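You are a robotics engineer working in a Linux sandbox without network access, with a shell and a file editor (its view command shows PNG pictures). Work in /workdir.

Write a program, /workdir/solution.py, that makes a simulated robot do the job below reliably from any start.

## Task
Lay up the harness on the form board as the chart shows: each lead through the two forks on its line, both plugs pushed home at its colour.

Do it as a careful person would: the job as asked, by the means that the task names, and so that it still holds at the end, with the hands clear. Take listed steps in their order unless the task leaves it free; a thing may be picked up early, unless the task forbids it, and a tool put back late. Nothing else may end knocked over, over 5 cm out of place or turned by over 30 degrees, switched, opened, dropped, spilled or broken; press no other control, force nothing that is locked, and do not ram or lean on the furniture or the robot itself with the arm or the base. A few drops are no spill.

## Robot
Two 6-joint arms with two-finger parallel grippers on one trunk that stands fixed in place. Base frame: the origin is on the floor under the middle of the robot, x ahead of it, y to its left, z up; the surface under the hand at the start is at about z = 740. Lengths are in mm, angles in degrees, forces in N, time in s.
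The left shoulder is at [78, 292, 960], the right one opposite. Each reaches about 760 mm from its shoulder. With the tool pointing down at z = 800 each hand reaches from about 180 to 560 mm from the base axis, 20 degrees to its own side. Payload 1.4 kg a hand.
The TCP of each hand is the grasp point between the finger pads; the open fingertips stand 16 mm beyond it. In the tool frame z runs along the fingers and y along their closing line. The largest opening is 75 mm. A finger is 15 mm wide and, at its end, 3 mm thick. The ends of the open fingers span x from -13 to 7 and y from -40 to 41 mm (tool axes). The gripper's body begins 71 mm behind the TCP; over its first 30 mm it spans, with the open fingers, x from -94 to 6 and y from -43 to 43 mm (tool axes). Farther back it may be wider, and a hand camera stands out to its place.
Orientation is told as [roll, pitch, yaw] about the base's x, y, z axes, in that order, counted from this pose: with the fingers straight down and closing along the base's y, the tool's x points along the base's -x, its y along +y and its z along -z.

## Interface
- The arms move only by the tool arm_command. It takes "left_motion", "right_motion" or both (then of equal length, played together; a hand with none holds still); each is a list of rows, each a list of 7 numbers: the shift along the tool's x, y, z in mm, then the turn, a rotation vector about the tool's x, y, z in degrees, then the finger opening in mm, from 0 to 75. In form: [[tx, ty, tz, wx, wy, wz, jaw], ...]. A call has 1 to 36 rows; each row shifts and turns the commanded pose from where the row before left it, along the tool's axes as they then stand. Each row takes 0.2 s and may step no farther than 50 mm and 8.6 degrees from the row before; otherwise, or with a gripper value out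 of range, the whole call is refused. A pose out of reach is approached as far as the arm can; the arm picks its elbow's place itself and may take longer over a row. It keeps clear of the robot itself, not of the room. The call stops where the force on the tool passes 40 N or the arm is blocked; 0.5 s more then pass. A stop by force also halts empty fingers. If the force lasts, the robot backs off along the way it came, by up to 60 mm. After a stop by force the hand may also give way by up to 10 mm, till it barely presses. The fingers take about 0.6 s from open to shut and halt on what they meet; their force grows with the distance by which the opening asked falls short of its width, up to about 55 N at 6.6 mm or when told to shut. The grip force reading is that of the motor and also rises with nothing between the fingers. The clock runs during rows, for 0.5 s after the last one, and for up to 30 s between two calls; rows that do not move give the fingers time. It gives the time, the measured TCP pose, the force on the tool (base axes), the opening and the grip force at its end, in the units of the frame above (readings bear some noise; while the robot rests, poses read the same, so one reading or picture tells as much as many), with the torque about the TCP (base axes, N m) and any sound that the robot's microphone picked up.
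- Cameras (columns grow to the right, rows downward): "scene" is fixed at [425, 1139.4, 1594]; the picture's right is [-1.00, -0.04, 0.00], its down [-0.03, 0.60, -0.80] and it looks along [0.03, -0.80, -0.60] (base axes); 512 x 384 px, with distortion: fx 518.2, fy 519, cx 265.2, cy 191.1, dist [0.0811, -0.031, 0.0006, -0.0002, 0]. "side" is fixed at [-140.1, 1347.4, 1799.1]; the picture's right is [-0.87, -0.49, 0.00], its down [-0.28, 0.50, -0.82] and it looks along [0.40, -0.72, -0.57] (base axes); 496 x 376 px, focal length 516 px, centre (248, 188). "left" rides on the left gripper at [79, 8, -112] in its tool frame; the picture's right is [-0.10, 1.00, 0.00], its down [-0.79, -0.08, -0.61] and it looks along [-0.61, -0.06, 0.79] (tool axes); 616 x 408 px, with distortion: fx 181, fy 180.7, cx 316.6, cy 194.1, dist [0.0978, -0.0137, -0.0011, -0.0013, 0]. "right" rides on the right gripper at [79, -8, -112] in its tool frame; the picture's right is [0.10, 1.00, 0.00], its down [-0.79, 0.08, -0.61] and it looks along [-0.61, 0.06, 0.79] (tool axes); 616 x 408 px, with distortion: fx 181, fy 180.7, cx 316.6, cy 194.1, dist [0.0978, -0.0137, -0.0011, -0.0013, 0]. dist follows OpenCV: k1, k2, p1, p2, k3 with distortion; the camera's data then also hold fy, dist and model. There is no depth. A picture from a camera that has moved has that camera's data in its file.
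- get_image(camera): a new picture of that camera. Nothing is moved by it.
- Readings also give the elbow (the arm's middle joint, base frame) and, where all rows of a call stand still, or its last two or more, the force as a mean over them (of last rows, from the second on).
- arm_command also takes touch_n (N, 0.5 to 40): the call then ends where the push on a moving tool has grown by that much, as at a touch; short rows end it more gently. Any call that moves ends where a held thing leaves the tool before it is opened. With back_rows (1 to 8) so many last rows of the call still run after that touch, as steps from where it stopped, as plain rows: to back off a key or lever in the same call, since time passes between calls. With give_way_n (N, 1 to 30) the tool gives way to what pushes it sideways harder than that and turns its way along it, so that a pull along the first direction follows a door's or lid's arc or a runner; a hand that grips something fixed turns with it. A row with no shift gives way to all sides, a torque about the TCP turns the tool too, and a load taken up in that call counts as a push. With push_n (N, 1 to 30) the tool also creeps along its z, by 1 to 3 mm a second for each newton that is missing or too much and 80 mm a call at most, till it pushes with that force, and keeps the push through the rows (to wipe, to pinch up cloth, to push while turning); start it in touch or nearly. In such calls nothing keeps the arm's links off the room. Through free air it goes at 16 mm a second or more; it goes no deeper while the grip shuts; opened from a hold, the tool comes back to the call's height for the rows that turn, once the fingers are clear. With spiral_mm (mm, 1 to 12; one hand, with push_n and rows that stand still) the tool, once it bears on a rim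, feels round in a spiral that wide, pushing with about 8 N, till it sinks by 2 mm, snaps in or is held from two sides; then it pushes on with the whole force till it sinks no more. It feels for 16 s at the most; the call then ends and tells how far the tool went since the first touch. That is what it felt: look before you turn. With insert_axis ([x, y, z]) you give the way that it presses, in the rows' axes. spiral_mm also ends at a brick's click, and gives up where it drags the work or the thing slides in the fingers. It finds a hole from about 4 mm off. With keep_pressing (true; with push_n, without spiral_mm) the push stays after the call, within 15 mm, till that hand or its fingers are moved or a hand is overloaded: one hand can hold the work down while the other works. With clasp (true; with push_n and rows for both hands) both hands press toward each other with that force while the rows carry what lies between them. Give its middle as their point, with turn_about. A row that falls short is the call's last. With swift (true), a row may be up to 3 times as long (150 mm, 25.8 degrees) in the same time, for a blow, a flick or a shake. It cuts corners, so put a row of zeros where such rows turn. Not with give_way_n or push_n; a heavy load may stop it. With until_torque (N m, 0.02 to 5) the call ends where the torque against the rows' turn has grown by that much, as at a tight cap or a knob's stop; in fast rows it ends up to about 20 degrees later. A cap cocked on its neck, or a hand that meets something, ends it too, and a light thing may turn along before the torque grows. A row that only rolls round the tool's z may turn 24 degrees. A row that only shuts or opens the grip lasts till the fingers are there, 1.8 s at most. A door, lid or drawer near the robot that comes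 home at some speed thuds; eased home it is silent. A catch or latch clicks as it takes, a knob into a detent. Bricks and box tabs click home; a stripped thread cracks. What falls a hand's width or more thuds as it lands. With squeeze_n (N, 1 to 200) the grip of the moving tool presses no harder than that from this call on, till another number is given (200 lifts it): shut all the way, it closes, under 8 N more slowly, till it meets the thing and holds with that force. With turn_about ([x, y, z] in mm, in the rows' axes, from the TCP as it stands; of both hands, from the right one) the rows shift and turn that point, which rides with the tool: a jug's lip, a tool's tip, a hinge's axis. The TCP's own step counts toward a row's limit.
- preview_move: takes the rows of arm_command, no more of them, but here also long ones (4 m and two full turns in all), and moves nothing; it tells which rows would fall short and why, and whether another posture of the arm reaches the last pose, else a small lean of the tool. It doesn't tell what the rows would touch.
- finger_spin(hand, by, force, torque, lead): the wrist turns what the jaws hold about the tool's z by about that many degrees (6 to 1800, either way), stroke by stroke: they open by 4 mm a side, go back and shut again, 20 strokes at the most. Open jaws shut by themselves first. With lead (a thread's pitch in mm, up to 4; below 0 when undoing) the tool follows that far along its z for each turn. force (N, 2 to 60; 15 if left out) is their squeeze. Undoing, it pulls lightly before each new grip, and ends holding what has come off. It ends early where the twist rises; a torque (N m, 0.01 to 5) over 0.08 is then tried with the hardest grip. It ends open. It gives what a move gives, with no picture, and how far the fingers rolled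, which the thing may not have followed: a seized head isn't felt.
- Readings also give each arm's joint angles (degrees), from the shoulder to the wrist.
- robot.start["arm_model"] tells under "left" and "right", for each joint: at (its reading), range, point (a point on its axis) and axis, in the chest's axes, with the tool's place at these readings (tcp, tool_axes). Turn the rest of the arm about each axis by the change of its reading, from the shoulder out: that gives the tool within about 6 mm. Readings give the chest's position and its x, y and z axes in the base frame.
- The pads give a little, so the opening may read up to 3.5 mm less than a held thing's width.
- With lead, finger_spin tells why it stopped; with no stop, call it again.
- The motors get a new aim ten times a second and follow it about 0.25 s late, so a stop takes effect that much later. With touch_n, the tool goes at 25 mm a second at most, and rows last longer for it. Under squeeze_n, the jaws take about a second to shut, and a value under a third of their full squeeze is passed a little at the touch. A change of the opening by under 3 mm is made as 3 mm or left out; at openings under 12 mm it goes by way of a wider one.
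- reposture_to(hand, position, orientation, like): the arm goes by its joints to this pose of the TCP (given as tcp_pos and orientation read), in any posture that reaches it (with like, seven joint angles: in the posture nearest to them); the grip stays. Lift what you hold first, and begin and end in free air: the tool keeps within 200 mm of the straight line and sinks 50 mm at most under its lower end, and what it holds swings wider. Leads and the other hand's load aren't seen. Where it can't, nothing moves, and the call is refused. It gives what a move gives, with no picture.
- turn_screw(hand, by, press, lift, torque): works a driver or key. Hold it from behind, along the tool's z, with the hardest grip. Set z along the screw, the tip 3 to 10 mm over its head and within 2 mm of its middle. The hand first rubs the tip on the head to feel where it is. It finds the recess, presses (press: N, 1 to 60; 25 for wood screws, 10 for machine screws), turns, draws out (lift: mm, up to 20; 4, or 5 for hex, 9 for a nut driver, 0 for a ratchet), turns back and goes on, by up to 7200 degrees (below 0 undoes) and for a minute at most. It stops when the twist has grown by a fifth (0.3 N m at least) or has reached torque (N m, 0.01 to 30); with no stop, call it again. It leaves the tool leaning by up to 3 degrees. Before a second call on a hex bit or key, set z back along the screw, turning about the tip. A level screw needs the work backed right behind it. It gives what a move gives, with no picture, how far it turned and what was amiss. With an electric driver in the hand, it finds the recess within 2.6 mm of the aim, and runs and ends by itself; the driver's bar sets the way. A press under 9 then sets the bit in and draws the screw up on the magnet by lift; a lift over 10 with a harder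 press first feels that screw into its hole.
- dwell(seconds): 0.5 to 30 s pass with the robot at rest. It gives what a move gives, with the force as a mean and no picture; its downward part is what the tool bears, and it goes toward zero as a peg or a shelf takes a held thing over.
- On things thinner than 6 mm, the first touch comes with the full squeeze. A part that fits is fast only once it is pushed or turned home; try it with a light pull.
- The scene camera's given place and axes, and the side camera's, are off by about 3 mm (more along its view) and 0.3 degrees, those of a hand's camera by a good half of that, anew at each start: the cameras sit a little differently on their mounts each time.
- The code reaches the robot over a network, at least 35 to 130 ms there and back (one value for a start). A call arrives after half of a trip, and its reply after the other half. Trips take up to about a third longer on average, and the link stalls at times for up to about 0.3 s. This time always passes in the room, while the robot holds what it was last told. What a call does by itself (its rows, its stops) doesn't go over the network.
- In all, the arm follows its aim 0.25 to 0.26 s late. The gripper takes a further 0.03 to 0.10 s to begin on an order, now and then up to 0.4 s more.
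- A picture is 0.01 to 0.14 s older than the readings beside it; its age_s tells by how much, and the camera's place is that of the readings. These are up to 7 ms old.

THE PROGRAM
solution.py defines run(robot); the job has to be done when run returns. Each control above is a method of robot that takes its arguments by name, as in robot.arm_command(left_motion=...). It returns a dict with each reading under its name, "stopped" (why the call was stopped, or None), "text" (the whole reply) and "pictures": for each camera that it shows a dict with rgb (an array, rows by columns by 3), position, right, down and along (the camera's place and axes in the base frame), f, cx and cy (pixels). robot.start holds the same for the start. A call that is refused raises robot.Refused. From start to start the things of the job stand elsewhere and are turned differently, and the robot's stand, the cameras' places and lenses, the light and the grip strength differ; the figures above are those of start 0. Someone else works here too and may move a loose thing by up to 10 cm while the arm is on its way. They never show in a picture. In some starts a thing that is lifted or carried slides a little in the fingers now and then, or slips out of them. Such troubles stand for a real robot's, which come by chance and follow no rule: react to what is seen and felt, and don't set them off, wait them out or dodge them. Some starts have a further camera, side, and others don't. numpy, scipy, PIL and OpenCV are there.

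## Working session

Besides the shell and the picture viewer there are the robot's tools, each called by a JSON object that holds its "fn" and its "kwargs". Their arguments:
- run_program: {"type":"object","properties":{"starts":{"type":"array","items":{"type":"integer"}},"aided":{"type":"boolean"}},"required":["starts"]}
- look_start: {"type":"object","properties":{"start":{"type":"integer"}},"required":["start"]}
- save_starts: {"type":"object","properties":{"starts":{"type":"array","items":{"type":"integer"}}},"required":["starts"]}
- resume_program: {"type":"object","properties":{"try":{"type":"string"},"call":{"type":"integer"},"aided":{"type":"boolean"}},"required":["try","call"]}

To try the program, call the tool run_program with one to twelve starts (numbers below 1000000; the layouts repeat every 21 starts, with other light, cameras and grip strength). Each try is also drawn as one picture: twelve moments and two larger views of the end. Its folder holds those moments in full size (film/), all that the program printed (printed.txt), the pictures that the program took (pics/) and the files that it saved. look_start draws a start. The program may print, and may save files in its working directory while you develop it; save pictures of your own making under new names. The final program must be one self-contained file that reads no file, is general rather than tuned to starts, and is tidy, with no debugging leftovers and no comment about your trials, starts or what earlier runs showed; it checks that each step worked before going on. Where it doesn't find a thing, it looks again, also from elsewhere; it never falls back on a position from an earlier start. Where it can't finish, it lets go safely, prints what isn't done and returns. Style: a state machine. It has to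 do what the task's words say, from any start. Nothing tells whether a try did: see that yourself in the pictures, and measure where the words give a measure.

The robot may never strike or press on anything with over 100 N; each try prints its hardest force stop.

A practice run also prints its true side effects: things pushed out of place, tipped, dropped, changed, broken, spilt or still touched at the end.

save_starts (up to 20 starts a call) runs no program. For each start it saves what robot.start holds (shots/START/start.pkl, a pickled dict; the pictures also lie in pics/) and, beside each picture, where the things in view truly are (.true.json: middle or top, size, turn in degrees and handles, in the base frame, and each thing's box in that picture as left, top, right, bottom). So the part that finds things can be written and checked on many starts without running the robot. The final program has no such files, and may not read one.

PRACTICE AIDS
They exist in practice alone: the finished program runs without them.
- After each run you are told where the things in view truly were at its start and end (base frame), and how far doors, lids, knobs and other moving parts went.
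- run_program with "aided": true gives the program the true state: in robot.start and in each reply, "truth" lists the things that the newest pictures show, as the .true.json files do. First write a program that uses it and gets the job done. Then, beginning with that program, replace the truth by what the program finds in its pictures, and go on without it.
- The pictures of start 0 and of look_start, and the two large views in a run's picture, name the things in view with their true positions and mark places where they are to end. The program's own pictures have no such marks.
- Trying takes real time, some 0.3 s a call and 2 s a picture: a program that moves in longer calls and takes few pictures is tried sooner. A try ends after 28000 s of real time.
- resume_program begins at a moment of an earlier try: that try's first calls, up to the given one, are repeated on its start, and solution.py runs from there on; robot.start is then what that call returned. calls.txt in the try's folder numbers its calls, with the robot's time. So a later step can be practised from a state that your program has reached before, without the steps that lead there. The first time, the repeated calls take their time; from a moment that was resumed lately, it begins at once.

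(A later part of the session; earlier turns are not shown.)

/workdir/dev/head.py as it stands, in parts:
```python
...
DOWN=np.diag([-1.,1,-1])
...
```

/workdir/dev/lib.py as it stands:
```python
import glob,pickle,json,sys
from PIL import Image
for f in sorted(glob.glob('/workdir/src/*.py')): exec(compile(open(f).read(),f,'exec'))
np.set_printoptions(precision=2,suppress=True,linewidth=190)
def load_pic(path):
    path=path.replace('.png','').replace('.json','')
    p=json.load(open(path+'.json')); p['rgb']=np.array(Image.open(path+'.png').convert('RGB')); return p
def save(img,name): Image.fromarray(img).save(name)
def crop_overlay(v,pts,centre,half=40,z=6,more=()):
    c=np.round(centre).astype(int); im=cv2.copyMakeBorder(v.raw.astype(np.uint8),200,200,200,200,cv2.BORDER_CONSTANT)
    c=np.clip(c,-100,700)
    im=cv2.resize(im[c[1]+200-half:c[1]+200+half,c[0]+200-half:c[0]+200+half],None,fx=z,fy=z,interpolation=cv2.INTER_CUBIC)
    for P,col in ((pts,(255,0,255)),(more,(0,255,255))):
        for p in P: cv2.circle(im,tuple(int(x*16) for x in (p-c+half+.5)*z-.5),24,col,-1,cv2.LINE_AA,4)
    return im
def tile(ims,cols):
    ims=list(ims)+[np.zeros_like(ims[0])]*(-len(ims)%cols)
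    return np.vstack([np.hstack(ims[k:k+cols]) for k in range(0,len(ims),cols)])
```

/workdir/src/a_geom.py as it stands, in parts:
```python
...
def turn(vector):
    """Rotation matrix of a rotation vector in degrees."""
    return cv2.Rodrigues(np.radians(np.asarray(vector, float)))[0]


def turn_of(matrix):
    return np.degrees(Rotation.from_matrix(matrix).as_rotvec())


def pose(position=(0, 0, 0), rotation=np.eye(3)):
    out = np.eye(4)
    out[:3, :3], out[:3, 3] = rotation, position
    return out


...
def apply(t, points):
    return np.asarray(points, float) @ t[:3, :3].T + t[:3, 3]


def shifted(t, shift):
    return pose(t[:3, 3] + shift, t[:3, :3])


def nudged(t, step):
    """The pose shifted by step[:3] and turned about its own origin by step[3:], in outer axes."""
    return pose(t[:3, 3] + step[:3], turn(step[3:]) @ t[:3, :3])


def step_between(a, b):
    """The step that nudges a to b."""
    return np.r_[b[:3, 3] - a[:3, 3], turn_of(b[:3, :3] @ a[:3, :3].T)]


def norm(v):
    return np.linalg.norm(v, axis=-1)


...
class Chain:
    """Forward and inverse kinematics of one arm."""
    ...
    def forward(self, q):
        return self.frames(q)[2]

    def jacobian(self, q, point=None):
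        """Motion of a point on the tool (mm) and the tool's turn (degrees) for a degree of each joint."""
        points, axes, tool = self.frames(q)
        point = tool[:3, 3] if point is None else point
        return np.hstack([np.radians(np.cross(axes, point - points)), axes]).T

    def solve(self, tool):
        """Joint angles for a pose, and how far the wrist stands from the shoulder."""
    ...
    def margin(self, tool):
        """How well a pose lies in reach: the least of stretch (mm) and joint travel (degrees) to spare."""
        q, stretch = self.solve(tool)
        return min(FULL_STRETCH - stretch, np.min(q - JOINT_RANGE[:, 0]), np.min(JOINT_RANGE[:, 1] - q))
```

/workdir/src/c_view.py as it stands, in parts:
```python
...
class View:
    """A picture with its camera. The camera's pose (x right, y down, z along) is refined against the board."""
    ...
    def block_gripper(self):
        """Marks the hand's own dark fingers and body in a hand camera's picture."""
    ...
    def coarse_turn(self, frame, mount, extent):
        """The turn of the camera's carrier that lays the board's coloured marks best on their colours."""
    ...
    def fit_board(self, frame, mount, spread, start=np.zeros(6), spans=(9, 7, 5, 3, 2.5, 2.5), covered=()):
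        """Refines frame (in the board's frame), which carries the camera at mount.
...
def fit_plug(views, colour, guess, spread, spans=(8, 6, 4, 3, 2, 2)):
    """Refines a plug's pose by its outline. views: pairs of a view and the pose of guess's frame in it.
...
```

View /workdir/tmp/a.png

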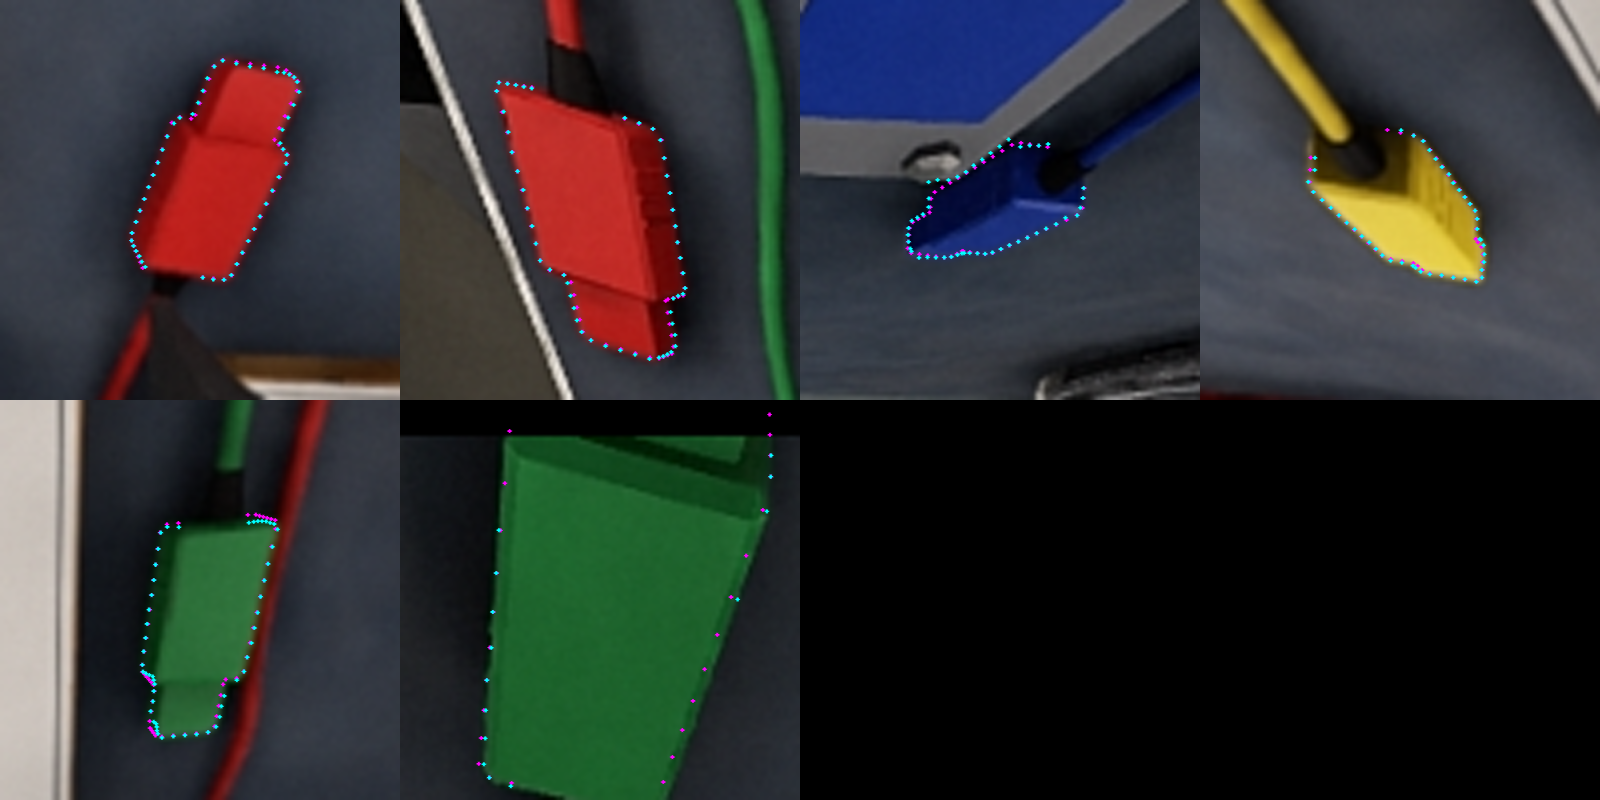

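```bash
cd /workdir; python3 - <<'EOF'
import sys; sys.path.insert(0,'dev')
from lib import *
log=pickle.load(open('runs/004_start0/log.pkl','rb'))
for h in('left','right'):
    M=[]
    for e in log:
        if e['kind']=='pic' and e['cam']==h:
            T=pose(e['r'][h+'_tcp_pos'],Rotation.from_euler('xyz',e['r'][h+'_orientation'],degrees=True).as_matrix()@DOWN)
            m=inv(T)@View(e['pic']).camera; M.append(np.r_[m[:3,3],turn_of(m[:3,:3])])
    print(h,np.array(M).mean(0),np.array(M).std(0))
print([e['taken'] for e in log if e['kind']=='pic'][:2])
ch=Chain([60,-300,960],1); E=[]
for e in log:
    if e['kind']=='move' and e['h']=='right':
        h='right';T=pose(e['r'][h+'_tcp_pos'],Rotation.from_euler('xyz',e['r'][h+'_orientation'],degrees=True).as_matrix()@DOWN)
        E.append(step_between(ch.forward(np.delete(e['r'][h+'_joint angles'],2)),T))
print(np.mean(E,0),np.std(E,0))
print(np.array([e['r']['left_tcp_pos'] for e in log[:60]]).std(0))
EOF
cat > src/d_arm.py <<'EOF'
# ---------------------------------------------------------------- the arms

CAMERA_MOUNT = {"left": pose((79.0, 8.0, -112.0), turn((25.07, -29.92, -91.97))),
                "right": pose((79.0, -8.0, -112.0), turn((-30.16, -25.07, -81.0)))}
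JOINT_STIFFNESS = np.array([80.0, 80.0, 80.0, 10.0, 10.0, 10.0])
JOINT_PLAY = np.array([0.35, 1.0, 0.5, 0.5, 0.5, 0.5])


class PoseError:
    """Gaussian-process estimate of the step from a hand's read pose to its true one, learnt from board sightings."""

    def __init__(self, chain):
        self.chain, self.sightings, self.weights = chain, [], None

    def describe(self, read, moment):
        q = self.chain.solve(read)[0]
        jac = self.chain.jacobian(q)
        basis = np.zeros((6, 21))
        basis[3:, :6] = 2.0 * jac[3:]
        basis[:, 6:12] = 0.3 * jac
        basis[:3, 12:15], basis[3:, 15:18] = 4.0 * np.eye(3), 0.4 * np.eye(3)
        basis[:3, 18:] = 1.5 * read[:3, :3]
        place = np.r_[read[:3, 3], 150 * read[:3, 0], 250 * read[:3, 2]]
        return basis, place, moment

    @staticmethod
    def kernel(first, second):
        (basis_a, place_a, time_a), (basis_b, place_b, time_b) = (map(np.array, zip(*s)) for s in (first, second))
        far = norm(place_a[:, None] - place_b[None])
        smooth = np.exp(-0.5 * (far / 250) ** 2)
        local = np.exp(-far / 60 - np.abs(time_a[:, None] - time_b[None]) / 12)
        return (basis_a.reshape(-1, 21) @ basis_b.reshape(-1, 21).T
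                + np.kron(smooth, np.diag([4, 4, 4, 0.5, 0.5, 0.5])) + np.kron(local, np.diag([1, 1, 1, 0.1, 0.1, 0.1])))

    def add(self, read, moment, step, covariance):
        self.sightings.append((self.describe(read, moment), step, covariance))
        if len(self.sightings) > 36:
            places = np.array([s[0][1] for s in self.sightings])
            gaps = norm(places[:, None] - places[None]) + 1e6 * np.tri(len(places))
            del self.sightings[int(gaps[:-6].min(1).argmin())]
        self.known = [s[0] for s in self.sightings]
        gram = self.kernel(self.known, self.known)
        for i, (_, _, noise) in enumerate(self.sightings):
            gram[6 * i:6 * i + 6, 6 * i:6 * i + 6] += noise + 1e-4 * np.eye(6)
        self.inverse = np.linalg.inv(gram)
        self.weights = self.inverse @ np.concatenate([s[1] for s in self.sightings])

    def predict(self, read, moment, with_spread=False):
        here = [self.describe(read, moment)]
        if self.weights is None:
            step, covariance = np.zeros(6), self.kernel(here, here)
        else:
            link = self.kernel(here, self.known)
            step = link @ self.weights
            covariance = self.kernel(here, here) - link @ self.inverse @ link.T if with_spread else None
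        return (step, np.sqrt(np.abs(np.diag(covariance)))) if with_spread else step


class Arm:
    """One arm: what it reads, what it was last told, and where its tool truly is."""

    def __init__(self, side, start):
        joints = start["arm_model"][side]["point"]
        base = np.array(start["chest position"]) + [joints[0][0], joints[0][1], joints[1][2]]
        self.side, self.mount = side, CAMERA_MOUNT[side]
        self.chain = Chain(base, 1 if side == "right" else -1)
        self.error = PoseError(self.chain)
        self.take(start)
        self.command, self.jaw = self.read, self.width

    def take(self, reply):
        angles = Rotation.from_euler("xyz", reply[self.side + "_orientation"], degrees=True)
        self.read = pose(reply[self.side + "_tcp_pos"], angles.as_matrix() @ DOWN)
        self.q = np.delete(reply[self.side + "_joint angles"], 2)
        self.force = np.array(reply[self.side + "_contact_force"])
        self.width, self.time = reply[self.side + "_gripper_width"], reply["time"]

    @property
    def tool(self):
        return nudged(self.read, self.error.predict(self.read, self.time))

    def as_read(self, tool):
        """The pose that the arm reads when its tool truly stands at the given one."""
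        return nudged(tool, -self.error.predict(tool, self.time))

    def path_to(self, goal, start=None, stride=30.0):
        """Commands from the present one to goal: along a straight line, or by the joints where that is out of reach."""
        start = self.command if start is None else start
        step = step_between(start, goal)
        count = int(max(norm(step[:3]) / stride, norm(step[3:]) / min(6.5, stride / 4))) + 1
        path = [nudged(start, step * (i + 1) / count) for i in range(count)]
        if all(self.chain.margin(p) > 0.5 for p in path[:-1]):
            return path
        q0, q1 = self.chain.solve(start)[0], self.chain.solve(goal)[0]
        count = int(max(1.3 * count, np.abs(q1 - q0).max() / min(5, stride / 5))) + 1
        return [self.chain.forward(q0 + (q1 - q0) * (i + 1) / count) for i in range(count)]


class Rig:
    """The robot's two arms and its cameras."""

    def __init__(self, robot):
        self.robot, self.reply = robot, robot.start
        self.left, self.right = self.arms = [Arm(side, robot.start) for side in ("left", "right")]
        self.board = None
        self.whites = {}
        self.covered = []

    def play(self, paths, **options):
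        """Sends each arm its list of commanded poses; tells whether all rows ran."""
        length = max(len(p) for p in paths.values())
        paths = {arm: path + path[-1:] * (length - len(path)) for arm, path in paths.items()}
        for first in range(0, length, 36):
            motions = {}
            for arm, path in paths.items():
                rows = motions[arm.side + "_motion"] = []
                for goal in path[first:first + 36]:
                    step = inv(arm.command) @ goal
                    rows.append([*step[:3, 3].tolist(), *turn_of(step[:3, :3]).tolist(), float(arm.jaw)])
                    arm.command = goal
            self.reply = self.robot.arm_command(**motions, **options)
            for arm in self.arms:
                arm.take(self.reply)
            if self.reply["stopped"] or "out of reach" in self.reply["text"]:
                for arm in paths:
                    arm.command = arm.read
                return False
        return True

    def move(self, arm, *tools, stride=30.0):
        path = []
        for tool in tools:
            path += arm.path_to(arm.as_read(tool), path[-1] if path else None, stride)
        return self.play({arm: path + path[-1:]})

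    def look(self, arm):
        """A picture from a hand, its camera placed by the board where that shows."""
        view = View(self.robot.get_image(camera=arm.side)["pictures"][arm.side], self.whites.get(arm.side))
        view.block_gripper()
        read = view.camera @ inv(arm.mount)
        step, spread = arm.error.predict(read, arm.time, True)
        frame = inv(self.board) @ nudged(read, step)
        spread = 2 * spread + [1, 1, 1, 0.3, 0.3, 0.3]
        start = np.zeros(6)
        if spread[3:].max() > 2.5:
            start[3:] = view.coarse_turn(frame, arm.mount, min(8, 1.5 * spread[3:].max()))
        state, covariance, fitting, shown = view.fit_board(frame, arm.mount, spread, start, covered=self.covered)
        view.placed = fitting >= 25 and fitting > 0.5 * shown
        view.counts = fitting, shown
        if view.placed:
            tool = self.board @ nudged(frame, state)
            arm.error.add(read, arm.time, step_between(read, tool), covariance)
            view.tool = tool
        else:
            view.tool = nudged(read, step)
        view.camera = view.tool @ arm.mount
        return view


EOF
```

```text
left [  79.41    8.28 -112.28  -28.5   -31.37   91.72] [0.16 0.33 0.2  0.04 0.05 0.04]
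right [  78.37   -8.05 -112.56  -30.62  -27.71   81.12] [0.46 0.31 0.34 0.06 0.06 0.04]
['', '']
[ 0.03  0.   -0.01  0.   -0.01  0.01] [0.25 0.23 0.28 0.03 0.06 0.05]
[0.02 0.05 0.  ]
```

```bash
cd /workdir; python3 - <<'EOF'
import sys; sys.path.insert(0,'dev')
from lib import *
for h in('left','right'):
    M=[]
    for i in range(20):
        d=pickle.load(open(f'shots/{i}/start.pkl','rb'))
        T=pose(d[h+'_tcp_pos'],Rotation.from_euler('xyz',d[h+'_orientation'],degrees=True).as_matrix()@DOWN)
        m=inv(T)@View(d['pictures'][h]).camera; p=d['pictures'][h]; M.append(np.r_[m[:3,3],turn_of(m[:3,:3]),p['f'],p['cx'],p['cy'],p['dist'][0]])
    print(h,np.array(M).mean(0),np.array(M).std(0))
EOF
```

```text
left [  79.13    7.73 -112.06  -28.41  -31.38   91.78  181.    316.6   194.1     0.1 ] [0.41 0.39 0.13 0.08 0.07 0.05 0.   0.   0.   0.  ]
right [  78.93   -7.79 -112.94  -30.55  -27.74   81.11  181.    316.6   194.1     0.1 ] [0.61 0.43 0.17 0.07 0.08 0.06 0.   0.   0.   0.  ]
```

```bash
cd /workdir; python3 - <<'EOF'
import re
s=open('src/d_arm.py').read()
s=s.replace('pose((79.0, 8.0, -112.0), turn((25.07, -29.92, -91.97)))','pose((79.2, 8.1, -112.3), turn((-28.46, -31.37, 91.75)))').replace('pose((79.0, -8.0, -112.0), turn((-30.16, -25.07, -81.0)))','pose((78.6, -8.0, -112.5), turn((-30.59, -27.72, 81.12)))')
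s=s.replace("        read = view.camera @ inv(arm.mount)\n","        read = arm.read = view.camera @ inv(arm.mount)\n")
open('src/d_arm.py','w').write(s)
EOF
cat > dev/exp.py <<'EOF'
import pickle,time
np.set_printoptions(precision=2,suppress=True,linewidth=200)
class Spy:
    def __init__(s,robot): s.robot=robot; s.start=robot.start; s.Refused=robot.Refused; s.log=[]; s.truth=robot.start.get('truth'); s.n=0
    def __getattr__(s,name):
        f=getattr(s.robot,name)
        def g(**kw):
            r=f(**kw); s.n+=1
            if r.get('truth'): s.truth=r['truth']
            s.log.append((name,kw,{k:v for k,v in r.items() if k!='pictures'}))
            if name!='get_image' and name!='preview_move':
                ex=[l for l in r['text'].split('\n') if l.split(':')[0] not in r and 'joints allow' not in l]
                if r['stopped'] or ex or 'sound' in r: print('   #',s.n,r['stopped'],ex,r.get('sound'))
            return r
        return g
    def dump(s): pickle.dump(s.log,open('log.pkl','wb'))
    def plug(s,col,near):
        T=s.truth['things'] if isinstance(s.truth,dict) else s.truth
        T=[t for t in T if t['name']==col+' plug']
        return min(T,key=lambda t:norm(np.array(t['centre'])-near)) if T else None
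def tplug(t):
    R=turn(t['yaw']*Z); return pose(np.array(t['centre'])+[0,0,.5]-2*R[:,1],R)
def grip(tilt=0,roll=0,flip=False,back=2.0,up=8.0):
    """tool pose in the plug frame; camera on nose side unless flip"""
    R=np.array([[0,1,0],[1,0,0],[0,0,-1.]]).T
    if flip: R=turn(180*Z)@R
    R=turn(roll*Y)@turn(tilt*X)@R
    return pose(R@[back,0,-up],R)
def st(arm,tag=''):
    print(tag,arm.side[0],'tool',arm.tool[:3,3],'dq',arm.chain.solve(arm.command)[0]-arm.q,'F',arm.force,'w',arm.width,'t',arm.time)
def servo(rig,arm,goal,point=np.zeros(3),tol=0.5,n=6,verbose=True):
    """joint-space integrator with dither"""
    qc=arm.chain.solve(arm.command)[0]
    for k in range(n):
        qg=arm.chain.solve(arm.as_read(goal))[0]; q=arm.chain.solve(arm.read)[0]
        qc=qg if k==0 else qc+0.8*(qg-q)
        path=[arm.chain.forward(qc+a*JOINT_PLAY) for a in (2.0,-1.7,1.3,-1.0,0.7,-0.35,0)]
        rig.play({arm:arm.path_to(path[0])+path[1:]})
        e=apply(arm.tool,point)-apply(goal,point)
        if verbose: print('  servo',k,e,step_between(goal,arm.tool)[3:],'q err',arm.chain.solve(arm.read)[0]-qg)
        if norm(e)<tol: break
EOF
cat > dev/e3.py <<'EOF'
def run(robot):
    robot=Spy(robot); rig=Rig(robot); rig.board=pose([530,50,752])
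    try:
        a=rig.left; col='green'
        P=tplug(robot.plug(col,[396,160,747]))
        v=rig.look(a); print(v.counts)
        G=grip()
        rig.move(a,shifted(P@G,[0,0,110])); v=rig.look(a); print(v.counts)
        a.jaw=40
        rig.move(a,shifted(P@G,[0,0,35])); v=rig.look(a); print(v.counts)
        p,C,s=fit_plug([(v,np.eye(4))],col,P,[4,4,.3,.5,.5,6]); print('plug',step_between(P,p),s)
        servo(rig,a,shifted(p@G,[0,0,20]),tol=.3,n=6)
        v=rig.look(a); print(v.counts)
        servo(rig,a,p@G,tol=.7,n=4)
        v=rig.look(a); print(v.counts,step_between(p@G,v.tool))
        a.jaw=0; rig.play({a:[a.command]*5}); st(a,'shut')
        v=rig.look(a); H=inv(v.tool)@p
        p2,C,s=fit_plug([(v,np.eye(4))],col,p,[4,4,.3,1,1,6]); print('plug',step_between(p,p2),s,robot.plug(col,p[:3,3])); H=inv(v.tool)@p2
        print('H',H)
        rig.move(a,shifted(a.tool,[0,0,90])); st(a)
        def inhand(tag):
            v=rig.look(a); p,C,s=fit_plug([(v,np.eye(4))],col,v.tool@H,[3,3,3,3,3,3]); t=robot.plug(col,p[:3,3])
            print(tag,v.counts,'inhand fit-pred',step_between(v.tool@H,p),'sd',np.sqrt(np.diag(C)),round(s,2),'pred centre',apply(v.tool@H,[0,2,0]),t and (t['centre'],t['yaw'],t['tilt']))
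            return v
        inhand('up')
        S=rig.board@pose([-22,269.8-14,20])
        def at(d,dx=0,dz=0): return shifted(S,[dx,-12-d,dz])@inv(H)
        rig.move(a,shifted(at(25),[0,0,70])); inhand('over')
        rig.move(a,at(20),stride=15); inhand('front')
        nose=apply(H,[0,26,0])
        servo(rig,a,at(6),nose,tol=.2,n=5); v=inhand('aligned'); print(step_between(at(6),v.tool))
        servo(rig,a,at(3),nose,tol=.2,n=4); v=inhand('aligned'); print(step_between(at(3),v.tool))
        print('CALL',robot.n)
        q0=a.chain.solve(a.command)[0]; J=a.chain.jacobian(a.q,apply(a.read,nose)); dq=np.linalg.solve(J,[0,1,0,0,0,0])
        fq=np.degrees((J[:3].T@Y)/np.radians(1)/1000/JOINT_STIFFNESS); print('dq/mm',dq,'dq/N',fq)
        for d,F in [(2,0),(4,1),(6,2),(8,3),(10,4),(12,6),(14,8),(15,10),(15,12),(15,15),(15,18),(15,22),(15,10),(15,0)]:
            rig.play({a:[a.chain.forward(q0+d*dq+F*fq)]*2}); st(a,f'{d} {F}'); v=inhand('   '); print('    rel',apply(v.tool,nose)-apply(S,[0,26,0]),step_between(at(0),v.tool)[3:])
        a.jaw=40; rig.play({a:[a.command]*4}); inhand('open')
        rig.move(a,shifted(a.tool,[0,0,80])); rig.look(a); print(robot.plug(col,S[:3,3]))
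    finally: robot.dump()
EOF
cat > dev/mk.sh <<'EOF'
#!/bin/bash
cd /workdir; cat src/[a-d]*.py dev/exp.py "$@" > solution.py; python3 -m py_compile solution.py
EOF
chmod +x dev/mk.sh; dev/mk.sh dev/e3.py
```

```text
(no output)
```

{"fn": "run_program", "kwargs": {"starts": [0], "aided": true}}

```text
start 0: the program crashed; ended at 69 s after 61 calls; force stops 1, the hardest at 40 N; side effects: fm green a is still touched; picture: runs/005_start0/film.png
truly, at the start (base frame, mm): red lead middle [383.0, 181.0, 743.0]; red plug middle [416.0, 424.0, 747.0], turned -8.0 degrees; red plug middle [350.0, -61.0, 747.0], turned 172.0 degrees; blue lead middle [689.0, -54.0, 743.0]; blue plug middle [744.0, 248.0, 747.0], turned -9.0 degrees; blue plug middle [648.0, -358.0, 747.0], turned 170.0 degrees; yellow lead middle [694.0, 65.0, 743.0]; yellow plug middle [698.0, 355.0, 747.0], turned -10.0 degrees; yellow plug middle [715.0, -224.0, 747.0], turned 167.0 degrees; green lead middle [379.0, -75.0, 743.0]; green plug middle [396.0, 160.0, 747.0], turned -4.0 degrees; green plug middle [361.0, -309.0, 747.0], turned 176.0 degrees
truly, at the end (base frame, mm): red lead middle [386.0, 182.0, 743.0]; red plug middle [416.0, 425.0, 747.0], turned -8.0 degrees; red plug middle [350.0, -60.0, 747.0], turned 172.0 degrees; blue lead middle [689.0, -54.0, 743.0]; blue plug middle [744.0, 248.0, 747.0], turned -9.0 degrees; blue plug middle [648.0, -358.0, 747.0], turned 170.0 degrees; yellow lead middle [694.0, 65.0, 743.0]; yellow plug middle [698.0, 355.0, 747.0], turned -10.0 degrees; yellow plug middle [715.0, -224.0, 747.0], turned 167.0 degrees; green lead middle [450.0, 71.0, 755.0]; green plug middle [506.0, 296.0, 776.0], turned -1.0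 degrees; green plug middle [383.0, -154.0, 747.0], turned 167.0 degrees; lay-up chart middle [885.0, 141.0, 830.0], turned -98.0 degrees
2.57 1.13 0.6 ] 0.45 pred centre [506.88 291.45 768.81] ([506.0, 296.0, 776.0], -1.0, 96)
    rel [ -0.9  -16.36  -3.41] [-0.53  0.36 -0.53]
15 12 l tool [504.28 289.17 779.38] dq [-5.08 -0.09 -0.15  2.3  12.13 -0.93] F [ -0.7 -16.7  -0.1] w 19.1 t 64.6
    (152, 166) inhand fit-pred [-1.48  3.33  5.89  1.39  1.04 -0.89] sd [0.15 0.46 0.81 2.63 1.12 0.58] 0.44 pred centre [507.   291.49 768.82] ([506.0, 296.0, 776.0], -1.0, 96)
    rel [ -0.76 -16.32  -3.42] [-0.58  0.   -0.58]
15 15 l tool [504.37 289.83 779.39] dq [-5.94 -0.04 -0.05  2.73 15.06 -0.92] F [  0.1 -19.5  -1.5] w 19.1 t 65.8
    (152, 166) inhand fit-pred [-1.57  3.45  6.07  1.15  1.29 -1.17] sd [0.15 0.48 0.81 2.66 1.14 0.6 ] 0.45 pred centre [507.07 291.54 768.78] ([506.0, 296.0, 776.0], -1.0, 96)
    rel [ -0.67 -16.27  -3.47] [-0.6  -0.02 -0.62]
15 18 l tool [504.6  289.78 779.34] dq [-6.8   0.01  0.04  3.36 17.99 -0.81] F [  0.2 -20.7  -0.8] w 19.1 t 67.2
    (153, 166) inhand fit-pred [-1.67  3.11  4.51  2.13  0.97 -1.38] sd [0.16 0.51 0.79 2.65 1.13 0.59] 0.44 pred centre [507.18 291.59 768.76] ([506.0, 296.0, 776.0], -1.0, 96)
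    rel [ -0.56 -16.22  -3.49] [-0.6  -0.02 -0.64]
15 22 l tool [504.49 290.61 779.26] dq [-7.98  0.07  0.17  3.96 21.82 -0.8 ] F [ -1.  -25.8  -2.8] w 19.1 t 68.5
    (156, 169) inhand fit-pred [-1.75  3.16  5.08  1.69  0.83 -1.39] sd [0.16 0.5  0.81 2.66 1.15 0.62] 0.45 pred centre [507.25 291.64 768.73] ([506.0, 296.0, 776.0], -1.0, 96)
    rel [ -0.47 -16.16  -3.52] [-0.6  -0.03 -0.66]
Traceback (most recent call last):
  File "solution.py", line 663, in run
    rig.play({a:[a.chain.forward(q0+d*dq+F*fq)]*2}); st(a,f'{d} {F}'); v=inhand('   '); print('    rel',apply(v.tool,nose)-apply(S,[0,26,0]),step_between(at(0),v.tool)[3:])
    ~~~~~~~~^^^^^^^^^^^^^^^^^^^^^^^^^^^^^^^^^^^^^^^
  File "solution.py", line 547, in play
    self.reply = self.robot.arm_command(**motions, **options)
                 ~~~~~~~~~~~~~~~~~~~~~~^^^^^^^^^^^^^^^^^^^^^^
  File "solution.py", line 593, in g
    r=f(**kw); s.n+=1
Refused: row 1 steps farther than a row can; nothing moved
```

```bash
cd /workdir; cat $(ls -d runs/* | tail -1)/printed.txt | cut -c1-260
```

```text
(190, 299)
(144, 157)
(198, 207)
plug [-0.75 -0.87  0.07  0.12 -0.04 -1.2 ] 0.7272727272727273
  servo 0 [-3.29  0.66 -2.83] [-0.02  0.25  0.11] q err [ 0.07  0.01  0.78 -0.55 -0.16  0.15]
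  servo 1 [ 0.71 -1.17 -0.64] [0.18 0.14 0.11] q err [ 0.12  0.47 -0.65  0.41  0.06  0.19]
  servo 2 [0.5  0.09 0.73] [-0.15 -0.12 -0.28] q err [-0.08 -0.2   0.11 -0.07 -0.1  -0.39]
  servo 3 [-1.81  0.64 -1.48] [0.19 0.33 0.2 ] q err [ 0.03  0.19  0.09  0.12 -0.02  0.19]
  servo 4 [ 3.19 -0.97  2.2 ] [-0.18 -0.53 -0.07] q err [-0.07 -0.15 -0.4   0.02  0.08 -0.17]
  servo 5 [-1.32  0.98 -0.61] [-0.04  0.05  0.11] q err [-0.07 -0.16  0.44 -0.23 -0.08  0.  ]
(202, 229)
  servo 0 [ 1.85 -0.11  2.98] [-0.21 -0.32 -0.07] q err [-0.13 -0.44 -0.11  0.2  -0.05 -0.25]
   # 14 stopped in row 4 (left hand): the force on the tool passed its limit at 40 N (the readings are from after the stop); the commanded pose is now the measured one [] None
  servo 1 [ 0.99 -2.07  2.89] [-0.07  0.17 -0.18] q err [ 0.14 -0.06 -0.79  0.98 -0.16 -0.08]
  servo 2 [ 1.92 -1.32  2.3 ] [-0.01 -0.45  0.04] q err [ 0.12 -0.21 -0.3   0.14  0.19  0.12]
  servo 3 [ 1.85 -1.38  2.  ] [ 0.09 -0.56  0.15] q err [ 0.19 -0.18 -0.24 -0.    0.33  0.3 ]
(198, 239) [ 0.59 -1.51  2.48  0.24 -0.65 -0.08]
shut l tool [393.03 159.27 758.19] dq [-0.36  0.84  0.99 -1.96 -0.33  0.15] F [-0.2 -0.1  5.5] w 19.2 t 28.3
plug [ 0.09  3.73  0.04 -0.16  0.06 -0.92] 0.49122807017543857 {'name': 'green plug', 'centre': [396.0, 167.0, 754.0], 'size': [20.0, 15.0, 48.0], 'yaw': -8.0, 'tilt': 97, 'foot_top_z': [744.0, 765.0]}
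H [[-0.01  1.    0.01  1.9 ]
 [ 1.    0.01 -0.01  3.37]
 [-0.01  0.01 -1.   10.15]
 [ 0.    0.    0.    1.  ]]
 l tool [388.36 161.98 838.  ] dq [ 0.2  -1.03 -0.9   0.87  0.01  0.07] F [-0.1 -0.2 -0.7] w 19.2 t 30.2
up (206, 220) inhand fit-pred [-1.62  1.43  2.05  2.79  0.1  -1.69] sd [0.18 0.44 0.78 1.6  1.05 0.47] 0.64 pred centre [391.53 165.31 827.24] ([391.0, 170.0, 834.0], -8.0, 97)
over (201, 210) inhand fit-pred [-1.47  2.4   4.12  5.39 -3.29 -2.27] sd [0.17 0.57 0.98 1.6  1.22 0.49] 0.54 pred centre [502.01 260.23 841.1 ] ([501.0, 265.0, 849.0], -2.0, 97)
front (161, 171) inhand fit-pred [-1.6   2.56  4.71  4.13  0.13 -2.12] sd [0.14 0.41 0.76 1.54 1.02 0.4 ] 0.69 pred centre [508.54 272.11 779.47] ([507.0, 277.0, 787.0], -2.0, 97)
  servo 0 [ 0.2  -1.96 -0.74] [ 0.14  0.13 -0.14] q err [ 0.3   0.3  -0.34  0.2   0.1   0.13]
  servo 1 [ 0.01  1.83 -2.24] [-0.27  0.24  0.07] q err [-0.35  0.35 -0.2   0.04 -0.3  -0.3 ]
  servo 2 [-6.36 -0.18 -1.95] [-0.15  0.64 -0.03] q err [ 0.04 -0.58  1.53 -0.34 -0.26 -0.02]
  servo 3 [1.01 0.46 3.91] [ 0.37 -0.46  0.07] q err [ 0.09 -0.5   0.06  0.05  0.42  0.14]
  servo 4 [-0.65  1.11 -3.62] [0.07 0.14 0.38] q err [-0.12  0.47  0.04 -0.36  0.04  0.23]
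aligned (152, 166) inhand fit-pred [-1.53 -0.26  8.28  7.27  0.64 -1.39] sd [0.16 0.63 0.98 2.36 1.35 0.48] 0.51 pred centre [506.63 290.82 767.69] ([506.0, 295.0, 775.0], -1.0, 97)
[-1.33  0.95 -4.33  0.29  0.02  0.43]
  servo 0 [-3.06 -0.65 -3.44] [-0.03  0.4  -0.22] q err [ 0.11  0.04  0.77 -0.42 -0.1  -0.14]
  servo 1 [-2.41 -0.73 -0.86] [-0.13  0.29  0.18] q err [ 0.06 -0.11  0.37  0.02 -0.18  0.21]
  servo 2 [ 1.35 -0.73  1.86] [ 0.07 -0.29 -0.13] q err [ 0.11 -0.17 -0.14  0.04  0.1  -0.05]
  servo 3 [-0.28 -0.19 -2.83] [ 0.06  0.21 -0.04] q err [ 0.04  0.45 -0.13 -0.1   0.02 -0.02]
aligned (152, 166) inhand fit-pred [-1.65  3.07  4.43  2.61  1.01 -2.02] sd [0.15 0.5  0.78 2.62 1.12 0.58] 0.47 pred centre [506.81 291.52 768.6 ] ([506.0, 296.0, 776.0], -1.0, 97)
[-1.17 -1.31 -3.4   0.17  0.13 -0.11]
CALL 36
dq/mm [-0.13 -0.03  0.05 -0.02 -0.   -0.13] dq/N [-0.32  0.02  0.03  0.18  1.01  0.  ]
2 0 l tool [504.39 288.18 778.81] dq [-0.49 -0.27 -0.65  0.37  0.13 -0.21] F [-0.1 -0.7 -0.1] w 19.1 t 54.4
    (154, 166) inhand fit-pred [-1.6   3.22  5.38  2.44  0.93 -1.8 ] sd [0.15 0.46 0.8  2.59 1.1  0.55] 0.45 pred centre [506.86 291.53 768.64] ([506.0, 296.0, 776.0], -1.0, 97)
    rel [ -1.09 -16.27  -3.3 ] [ 0.15  0.14 -0.12]
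4 1 l tool [504.65 288.56 779.11] dq [-0.96 -0.3  -0.52  0.5   1.04 -0.46] F [ 0.7 -2.6 -1.6] w 19.1 t 55.6
    (153, 167) inhand fit-pred [-1.64  3.31  5.28  2.71  0.84 -1.9 ] sd [0.15 0.46 0.78 2.56 1.09 0.56] 0.49 pred centre [506.88 291.53 768.66] ([506.0, 296.0, 776.0], -1.0, 97)
    rel [ -1.07 -16.28  -3.29] [ 0.11  0.14 -0.14]
6 2 l tool [503.58 288.63 779.36] dq [-1.43 -0.33 -0.3   0.34  2.14 -0.62] F [-1.5 -2.8 -0.7] w 19.1 t 56.9
    (155, 168) inhand fit-pred [-1.57  3.36  5.59  2.24  0.44 -1.56] sd [0.15 0.46 0.79 2.57 1.08 0.52] 0.47 pred centre [506.86 291.47 769.03] ([506.0, 296.0, 777.0], -1.0, 97)
    rel [ -1.1  -16.33  -3.  ] [-0.07  0.21 -0.09]
8 3 l tool [505.13 288.85 779.49] dq [-1.91 -0.37 -0.17  0.57  3.15 -0.77] F [ 1.  -4.8 -0.3] w 19.1 t 58.2
    (154, 167) inhand fit-pred [-1.51  3.42  6.19  1.32  0.93 -1.33] sd [0.14 0.45 0.81 2.62 1.11 0.56] 0.47 pred centre [506.86 291.47 769.04] ([506.0, 296.0, 777.0], -1.0, 97)
    rel [ -1.07 -16.33  -3.02] [-0.14  0.24 -0.17]
10 4 l tool [504.74 288.68 779.35] dq [-2.28 -0.4  -0.04  0.6   4.36 -0.82] F [ 1.5 -6.4  0.7] w 19.1 t 59.5
    (153, 167) inhand fit-pred [-1.53  3.32  5.82  1.71  0.61 -1.41] sd [0.15 0.46 0.8  2.6  1.11 0.58] 0.45 pred centre [506.9  291.46 768.9 ] ([506.0, 296.0, 777.0], -1.0, 96)
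    rel [ -0.99 -16.34  -3.26] [-0.38  0.3  -0.27]
12 6 l tool [504.03 289.01 779.23] dq [-3.08 -0.42  0.12  0.81  6.27 -0.76] F [-0.7 -7.3  0. ] w 19.1 t 60.7
    (151, 165) inhand fit-pred [-1.55  3.04  4.64  2.49  0.69 -1.44] sd [0.16 0.48 0.79 2.6  1.13 0.61] 0.45 pred centre [506.83 291.44 768.87] ([506.0, 296.0, 777.0], -1.0, 96)
    rel [ -0.98 -16.37  -3.31] [-0.43  0.35 -0.45]
14 8 l tool [504.77 289.23 779.57] dq [-3.87 -0.44  0.28  1.12  8.29 -1.01] F [  0.  -12.3   0.4] w 19.1 t 62.0
    (154, 168) inhand fit-pred [-1.54  3.28  5.45  1.95  0.66 -1.44] sd [0.16 0.47 0.8  2.62 1.12 0.61] 0.45 pred centre [506.87 291.45 768.84] ([506.0, 296.0, 777.0], -1.0, 96)
    rel [ -0.94 -16.35  -3.36] [-0.49  0.34 -0.47]
15 10 l tool [504.01 289.1  779.22] dq [-4.54 -0.43  0.39  1.35 10.21 -1.03] F [ -0.1 -14.2  -0.7] w 19.1 t 63.2
    (151, 165) inhand fit-pred [-1.52  3.04  4.69  2.59  0.35 -1.24] sd [0.16 0.48 0.79 2.57 1.13 0.6 ] 0.45 pred centre [506.88 291.45 768.81] ([506.0, 296.0, 776.0], -1.0, 96)
    rel [ -0.9  -16.36  -3.41] [-0.53  0.36 -0.53]
15 12 l tool [504.28 289.17 779.38] dq [-5.08 -0.09 -0.15  2.3  12.13 -0.93] F [ -0.7 -16.7  -0.1] w 19.1 t 64.6
    (152, 166) inhand fit-pred [-1.48  3.33  5.89  1.39  1.04 -0.89] sd [0.15 0.46 0.81 2.63 1.12 0.58] 0.44 pred centre [507.   291.49 768.82] ([506.0, 296.0, 776.0], -1.0, 96)
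    rel [ -0.76 -16.32  -3.42] [-0.58  0.   -0.58]
15 15 l tool [504.37 289.83 779.39] dq [-5.94 -0.04 -0.05  2.73 15.06 -0.92] F [  0.1 -19.5  -1.5] w 19.1 t 65.8
    (152, 166) inhand fit-pred [-1.57  3.45  6.07  1.15  1.29 -1.17] sd [0.15 0.48 0.81 2.66 1.14 0.6 ] 0.45 pred centre [507.07 291.54 768.78] ([506.0, 296.0, 776.0], -1.0, 96)
    rel [ -0.67 -16.27  -3.47] [-0.6  -0.02 -0.62]
15 18 l tool [504.6  289.78 779.34] dq [-6.8   0.01  0.04  3.36 17.99 -0.81] F [  0.2 -20.7  -0.8] w 19.1 t 67.2
    (153, 166) inhand fit-pred [-1.67  3.11  4.51  2.13  0.97 -1.38] sd [0.16 0.51 0.79 2.65 1.13 0.59] 0.44 pred centre [507.18 291.59 768.76] ([506.0, 296.0, 776.0], -1.0, 96)
    rel [ -0.56 -16.22  -3.49] [-0.6  -0.02 -0.64]
15 22 l tool [504.49 290.61 779.26] dq [-7.98  0.07  0.17  3.96 21.82 -0.8 ] F [ -1.  -25.8  -2.8] w 19.1 t 68.5
    (156, 169) inhand fit-pred [-1.75  3.16  5.08  1.69  0.83 -1.39] sd [0.16 0.5  0.81 2.66 1.15 0.62] 0.45 pred centre [507.25 291.64 768.73] ([506.0, 296.0, 776.0], -1.0, 96)
    rel [ -0.47 -16.16  -3.52] [-0.6  -0.03 -0.66]
Traceback (most recent call last):
  File "solution.py", line 663, in run
    rig.play({a:[a.chain.forward(q0+d*dq+F*fq)]*2}); st(a,f'{d} {F}'); v=inhand('   '); print('    rel',apply(v.tool,nose)-apply(S,[0,26,0]),step_between(at(0),v.tool)[3:])
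    ~~~~~~~~^^^^^^^^^^^^^^^^^^^^^^^^^^^^^^^^^^^^^^^
  File "solution.py", line 547, in play
    self.reply = self.robot.arm_command(**motions, **options)
                 ~~~~~~~~~~~~~~~~~~~~~~^^^^^^^^^^^^^^^^^^^^^^
  File "solution.py", line 593, in g
    r=f(**kw); s.n+=1
Refused: row 1 steps farther than a row can; nothing moved
```

```bash
cd /workdir && ls -la . src dev runs && wc -l src/* dev/* && cat src/a_geom.py src/b_board.py
```

```text
.:
total 76
drwxr-xr-x 10 agent agent  4096 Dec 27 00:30 .
drwxr-xr-x 22 root  root   4096 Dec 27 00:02 ..
drwxr-xr-x  2 agent agent  4096 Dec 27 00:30 __pycache__
drwxr-xr-x  2 agent agent  4096 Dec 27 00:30 dev
drwxr-xr-x  2 agent agent  4096 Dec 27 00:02 pics
drwxr-xr-x  6 agent agent  4096 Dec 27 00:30 runs
drwxr-xr-x 22 agent agent  4096 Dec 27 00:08 shots
-rw-r--r--  1 agent agent 34662 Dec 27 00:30 solution.py
drwxr-xr-x  2 agent agent  4096 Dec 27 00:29 src
drwxr-xr-x  3 agent agent  4096 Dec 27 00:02 start0
drwxr-xr-x  2 agent agent  4096 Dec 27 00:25 tmp

dev:
total 76
drwxr-xr-x  2 agent agent 4096 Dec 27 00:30 .
drwxr-xr-x 10 agent agent 4096 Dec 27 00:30 ..
-rw-r--r--  1 agent agent 1374 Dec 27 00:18 an1.py
-rw-r--r--  1 agent agent  757 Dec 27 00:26 an2.py
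-rw-r--r--  1 agent agent 1117 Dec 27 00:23 avg.py
-rw-r--r--  1 agent agent 7646 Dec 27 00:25 ba.py
-rw-r--r--  1 agent agent 1961 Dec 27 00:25 ba2.py
-rw-r--r--  1 agent agent 1954 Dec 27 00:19 e2.py
-rw-r--r--  1 agent agent 2549 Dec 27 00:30 e3.py
-rw-r--r--  1 agent agent 2215 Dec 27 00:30 exp.py
-rw-r--r--  1 agent agent 3941 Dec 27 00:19 head.py
-rw-r--r--  1 agent agent 2581 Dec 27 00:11 kin.py
-rw-r--r--  1 agent agent  856 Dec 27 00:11 kin0.py
-rw-r--r--  1 agent agent 1084 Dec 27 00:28 lib.py
-rwxr-xr-x  1 agent agent  108 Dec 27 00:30 mk.sh
-rw-r--r--  1 agent agent  762 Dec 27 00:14 mont.py
-rw-r--r--  1 agent agent 2269 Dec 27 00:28 plugdim.py
lrwxrwxrwx  1 agent agent    8 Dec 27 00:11 shots -> ../shots
-rw-r--r--  1 agent agent 1266 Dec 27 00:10 util.py

runs:
total 24
drwxr-xr-x  6 agent agent 4096 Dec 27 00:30 .
drwxr-xr-x 10 agent agent 4096 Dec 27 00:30 ..
drwxr-xr-x  3 agent agent 4096 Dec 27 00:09 002_start1
drwxr-xr-x  4 agent agent 4096 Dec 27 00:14 003_start0
drwxr-xr-x  4 agent agent 4096 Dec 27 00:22 004_start0
drwxr-xr-x  4 agent agent 4096 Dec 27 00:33 005_start0

src:
total 44
drwxr-xr-x  2 agent agent  4096 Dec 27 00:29 .
drwxr-xr-x 10 agent agent  4096 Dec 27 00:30 ..
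-rw-r--r--  1 agent agent  4861 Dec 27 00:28 a_geom.py
-rw-r--r--  1 agent agent  3190 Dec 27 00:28 b_board.py
-rw-r--r--  1 agent agent 14261 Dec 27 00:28 c_view.py
-rw-r--r--  1 agent agent  7586 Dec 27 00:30 d_arm.py
    129 src/a_geom.py
     55 src/b_board.py
    242 src/c_view.py
    159 src/d_arm.py
     18 dev/an1.py
     19 dev/an2.py
     24 dev/avg.py
    128 dev/ba.py
     31 dev/ba2.py
     46 dev/e2.py
     40 dev/e3.py
     41 dev/exp.py
     72 dev/head.py
     49 dev/kin.py
     20 dev/kin0.py
     18 dev/lib.py
      2 dev/mk.sh
     17 dev/mont.py
     39 dev/plugdim.py
      0 dev/shots
     28 dev/util.py
   1177 totalwc: dev/shots: Is a directory
```

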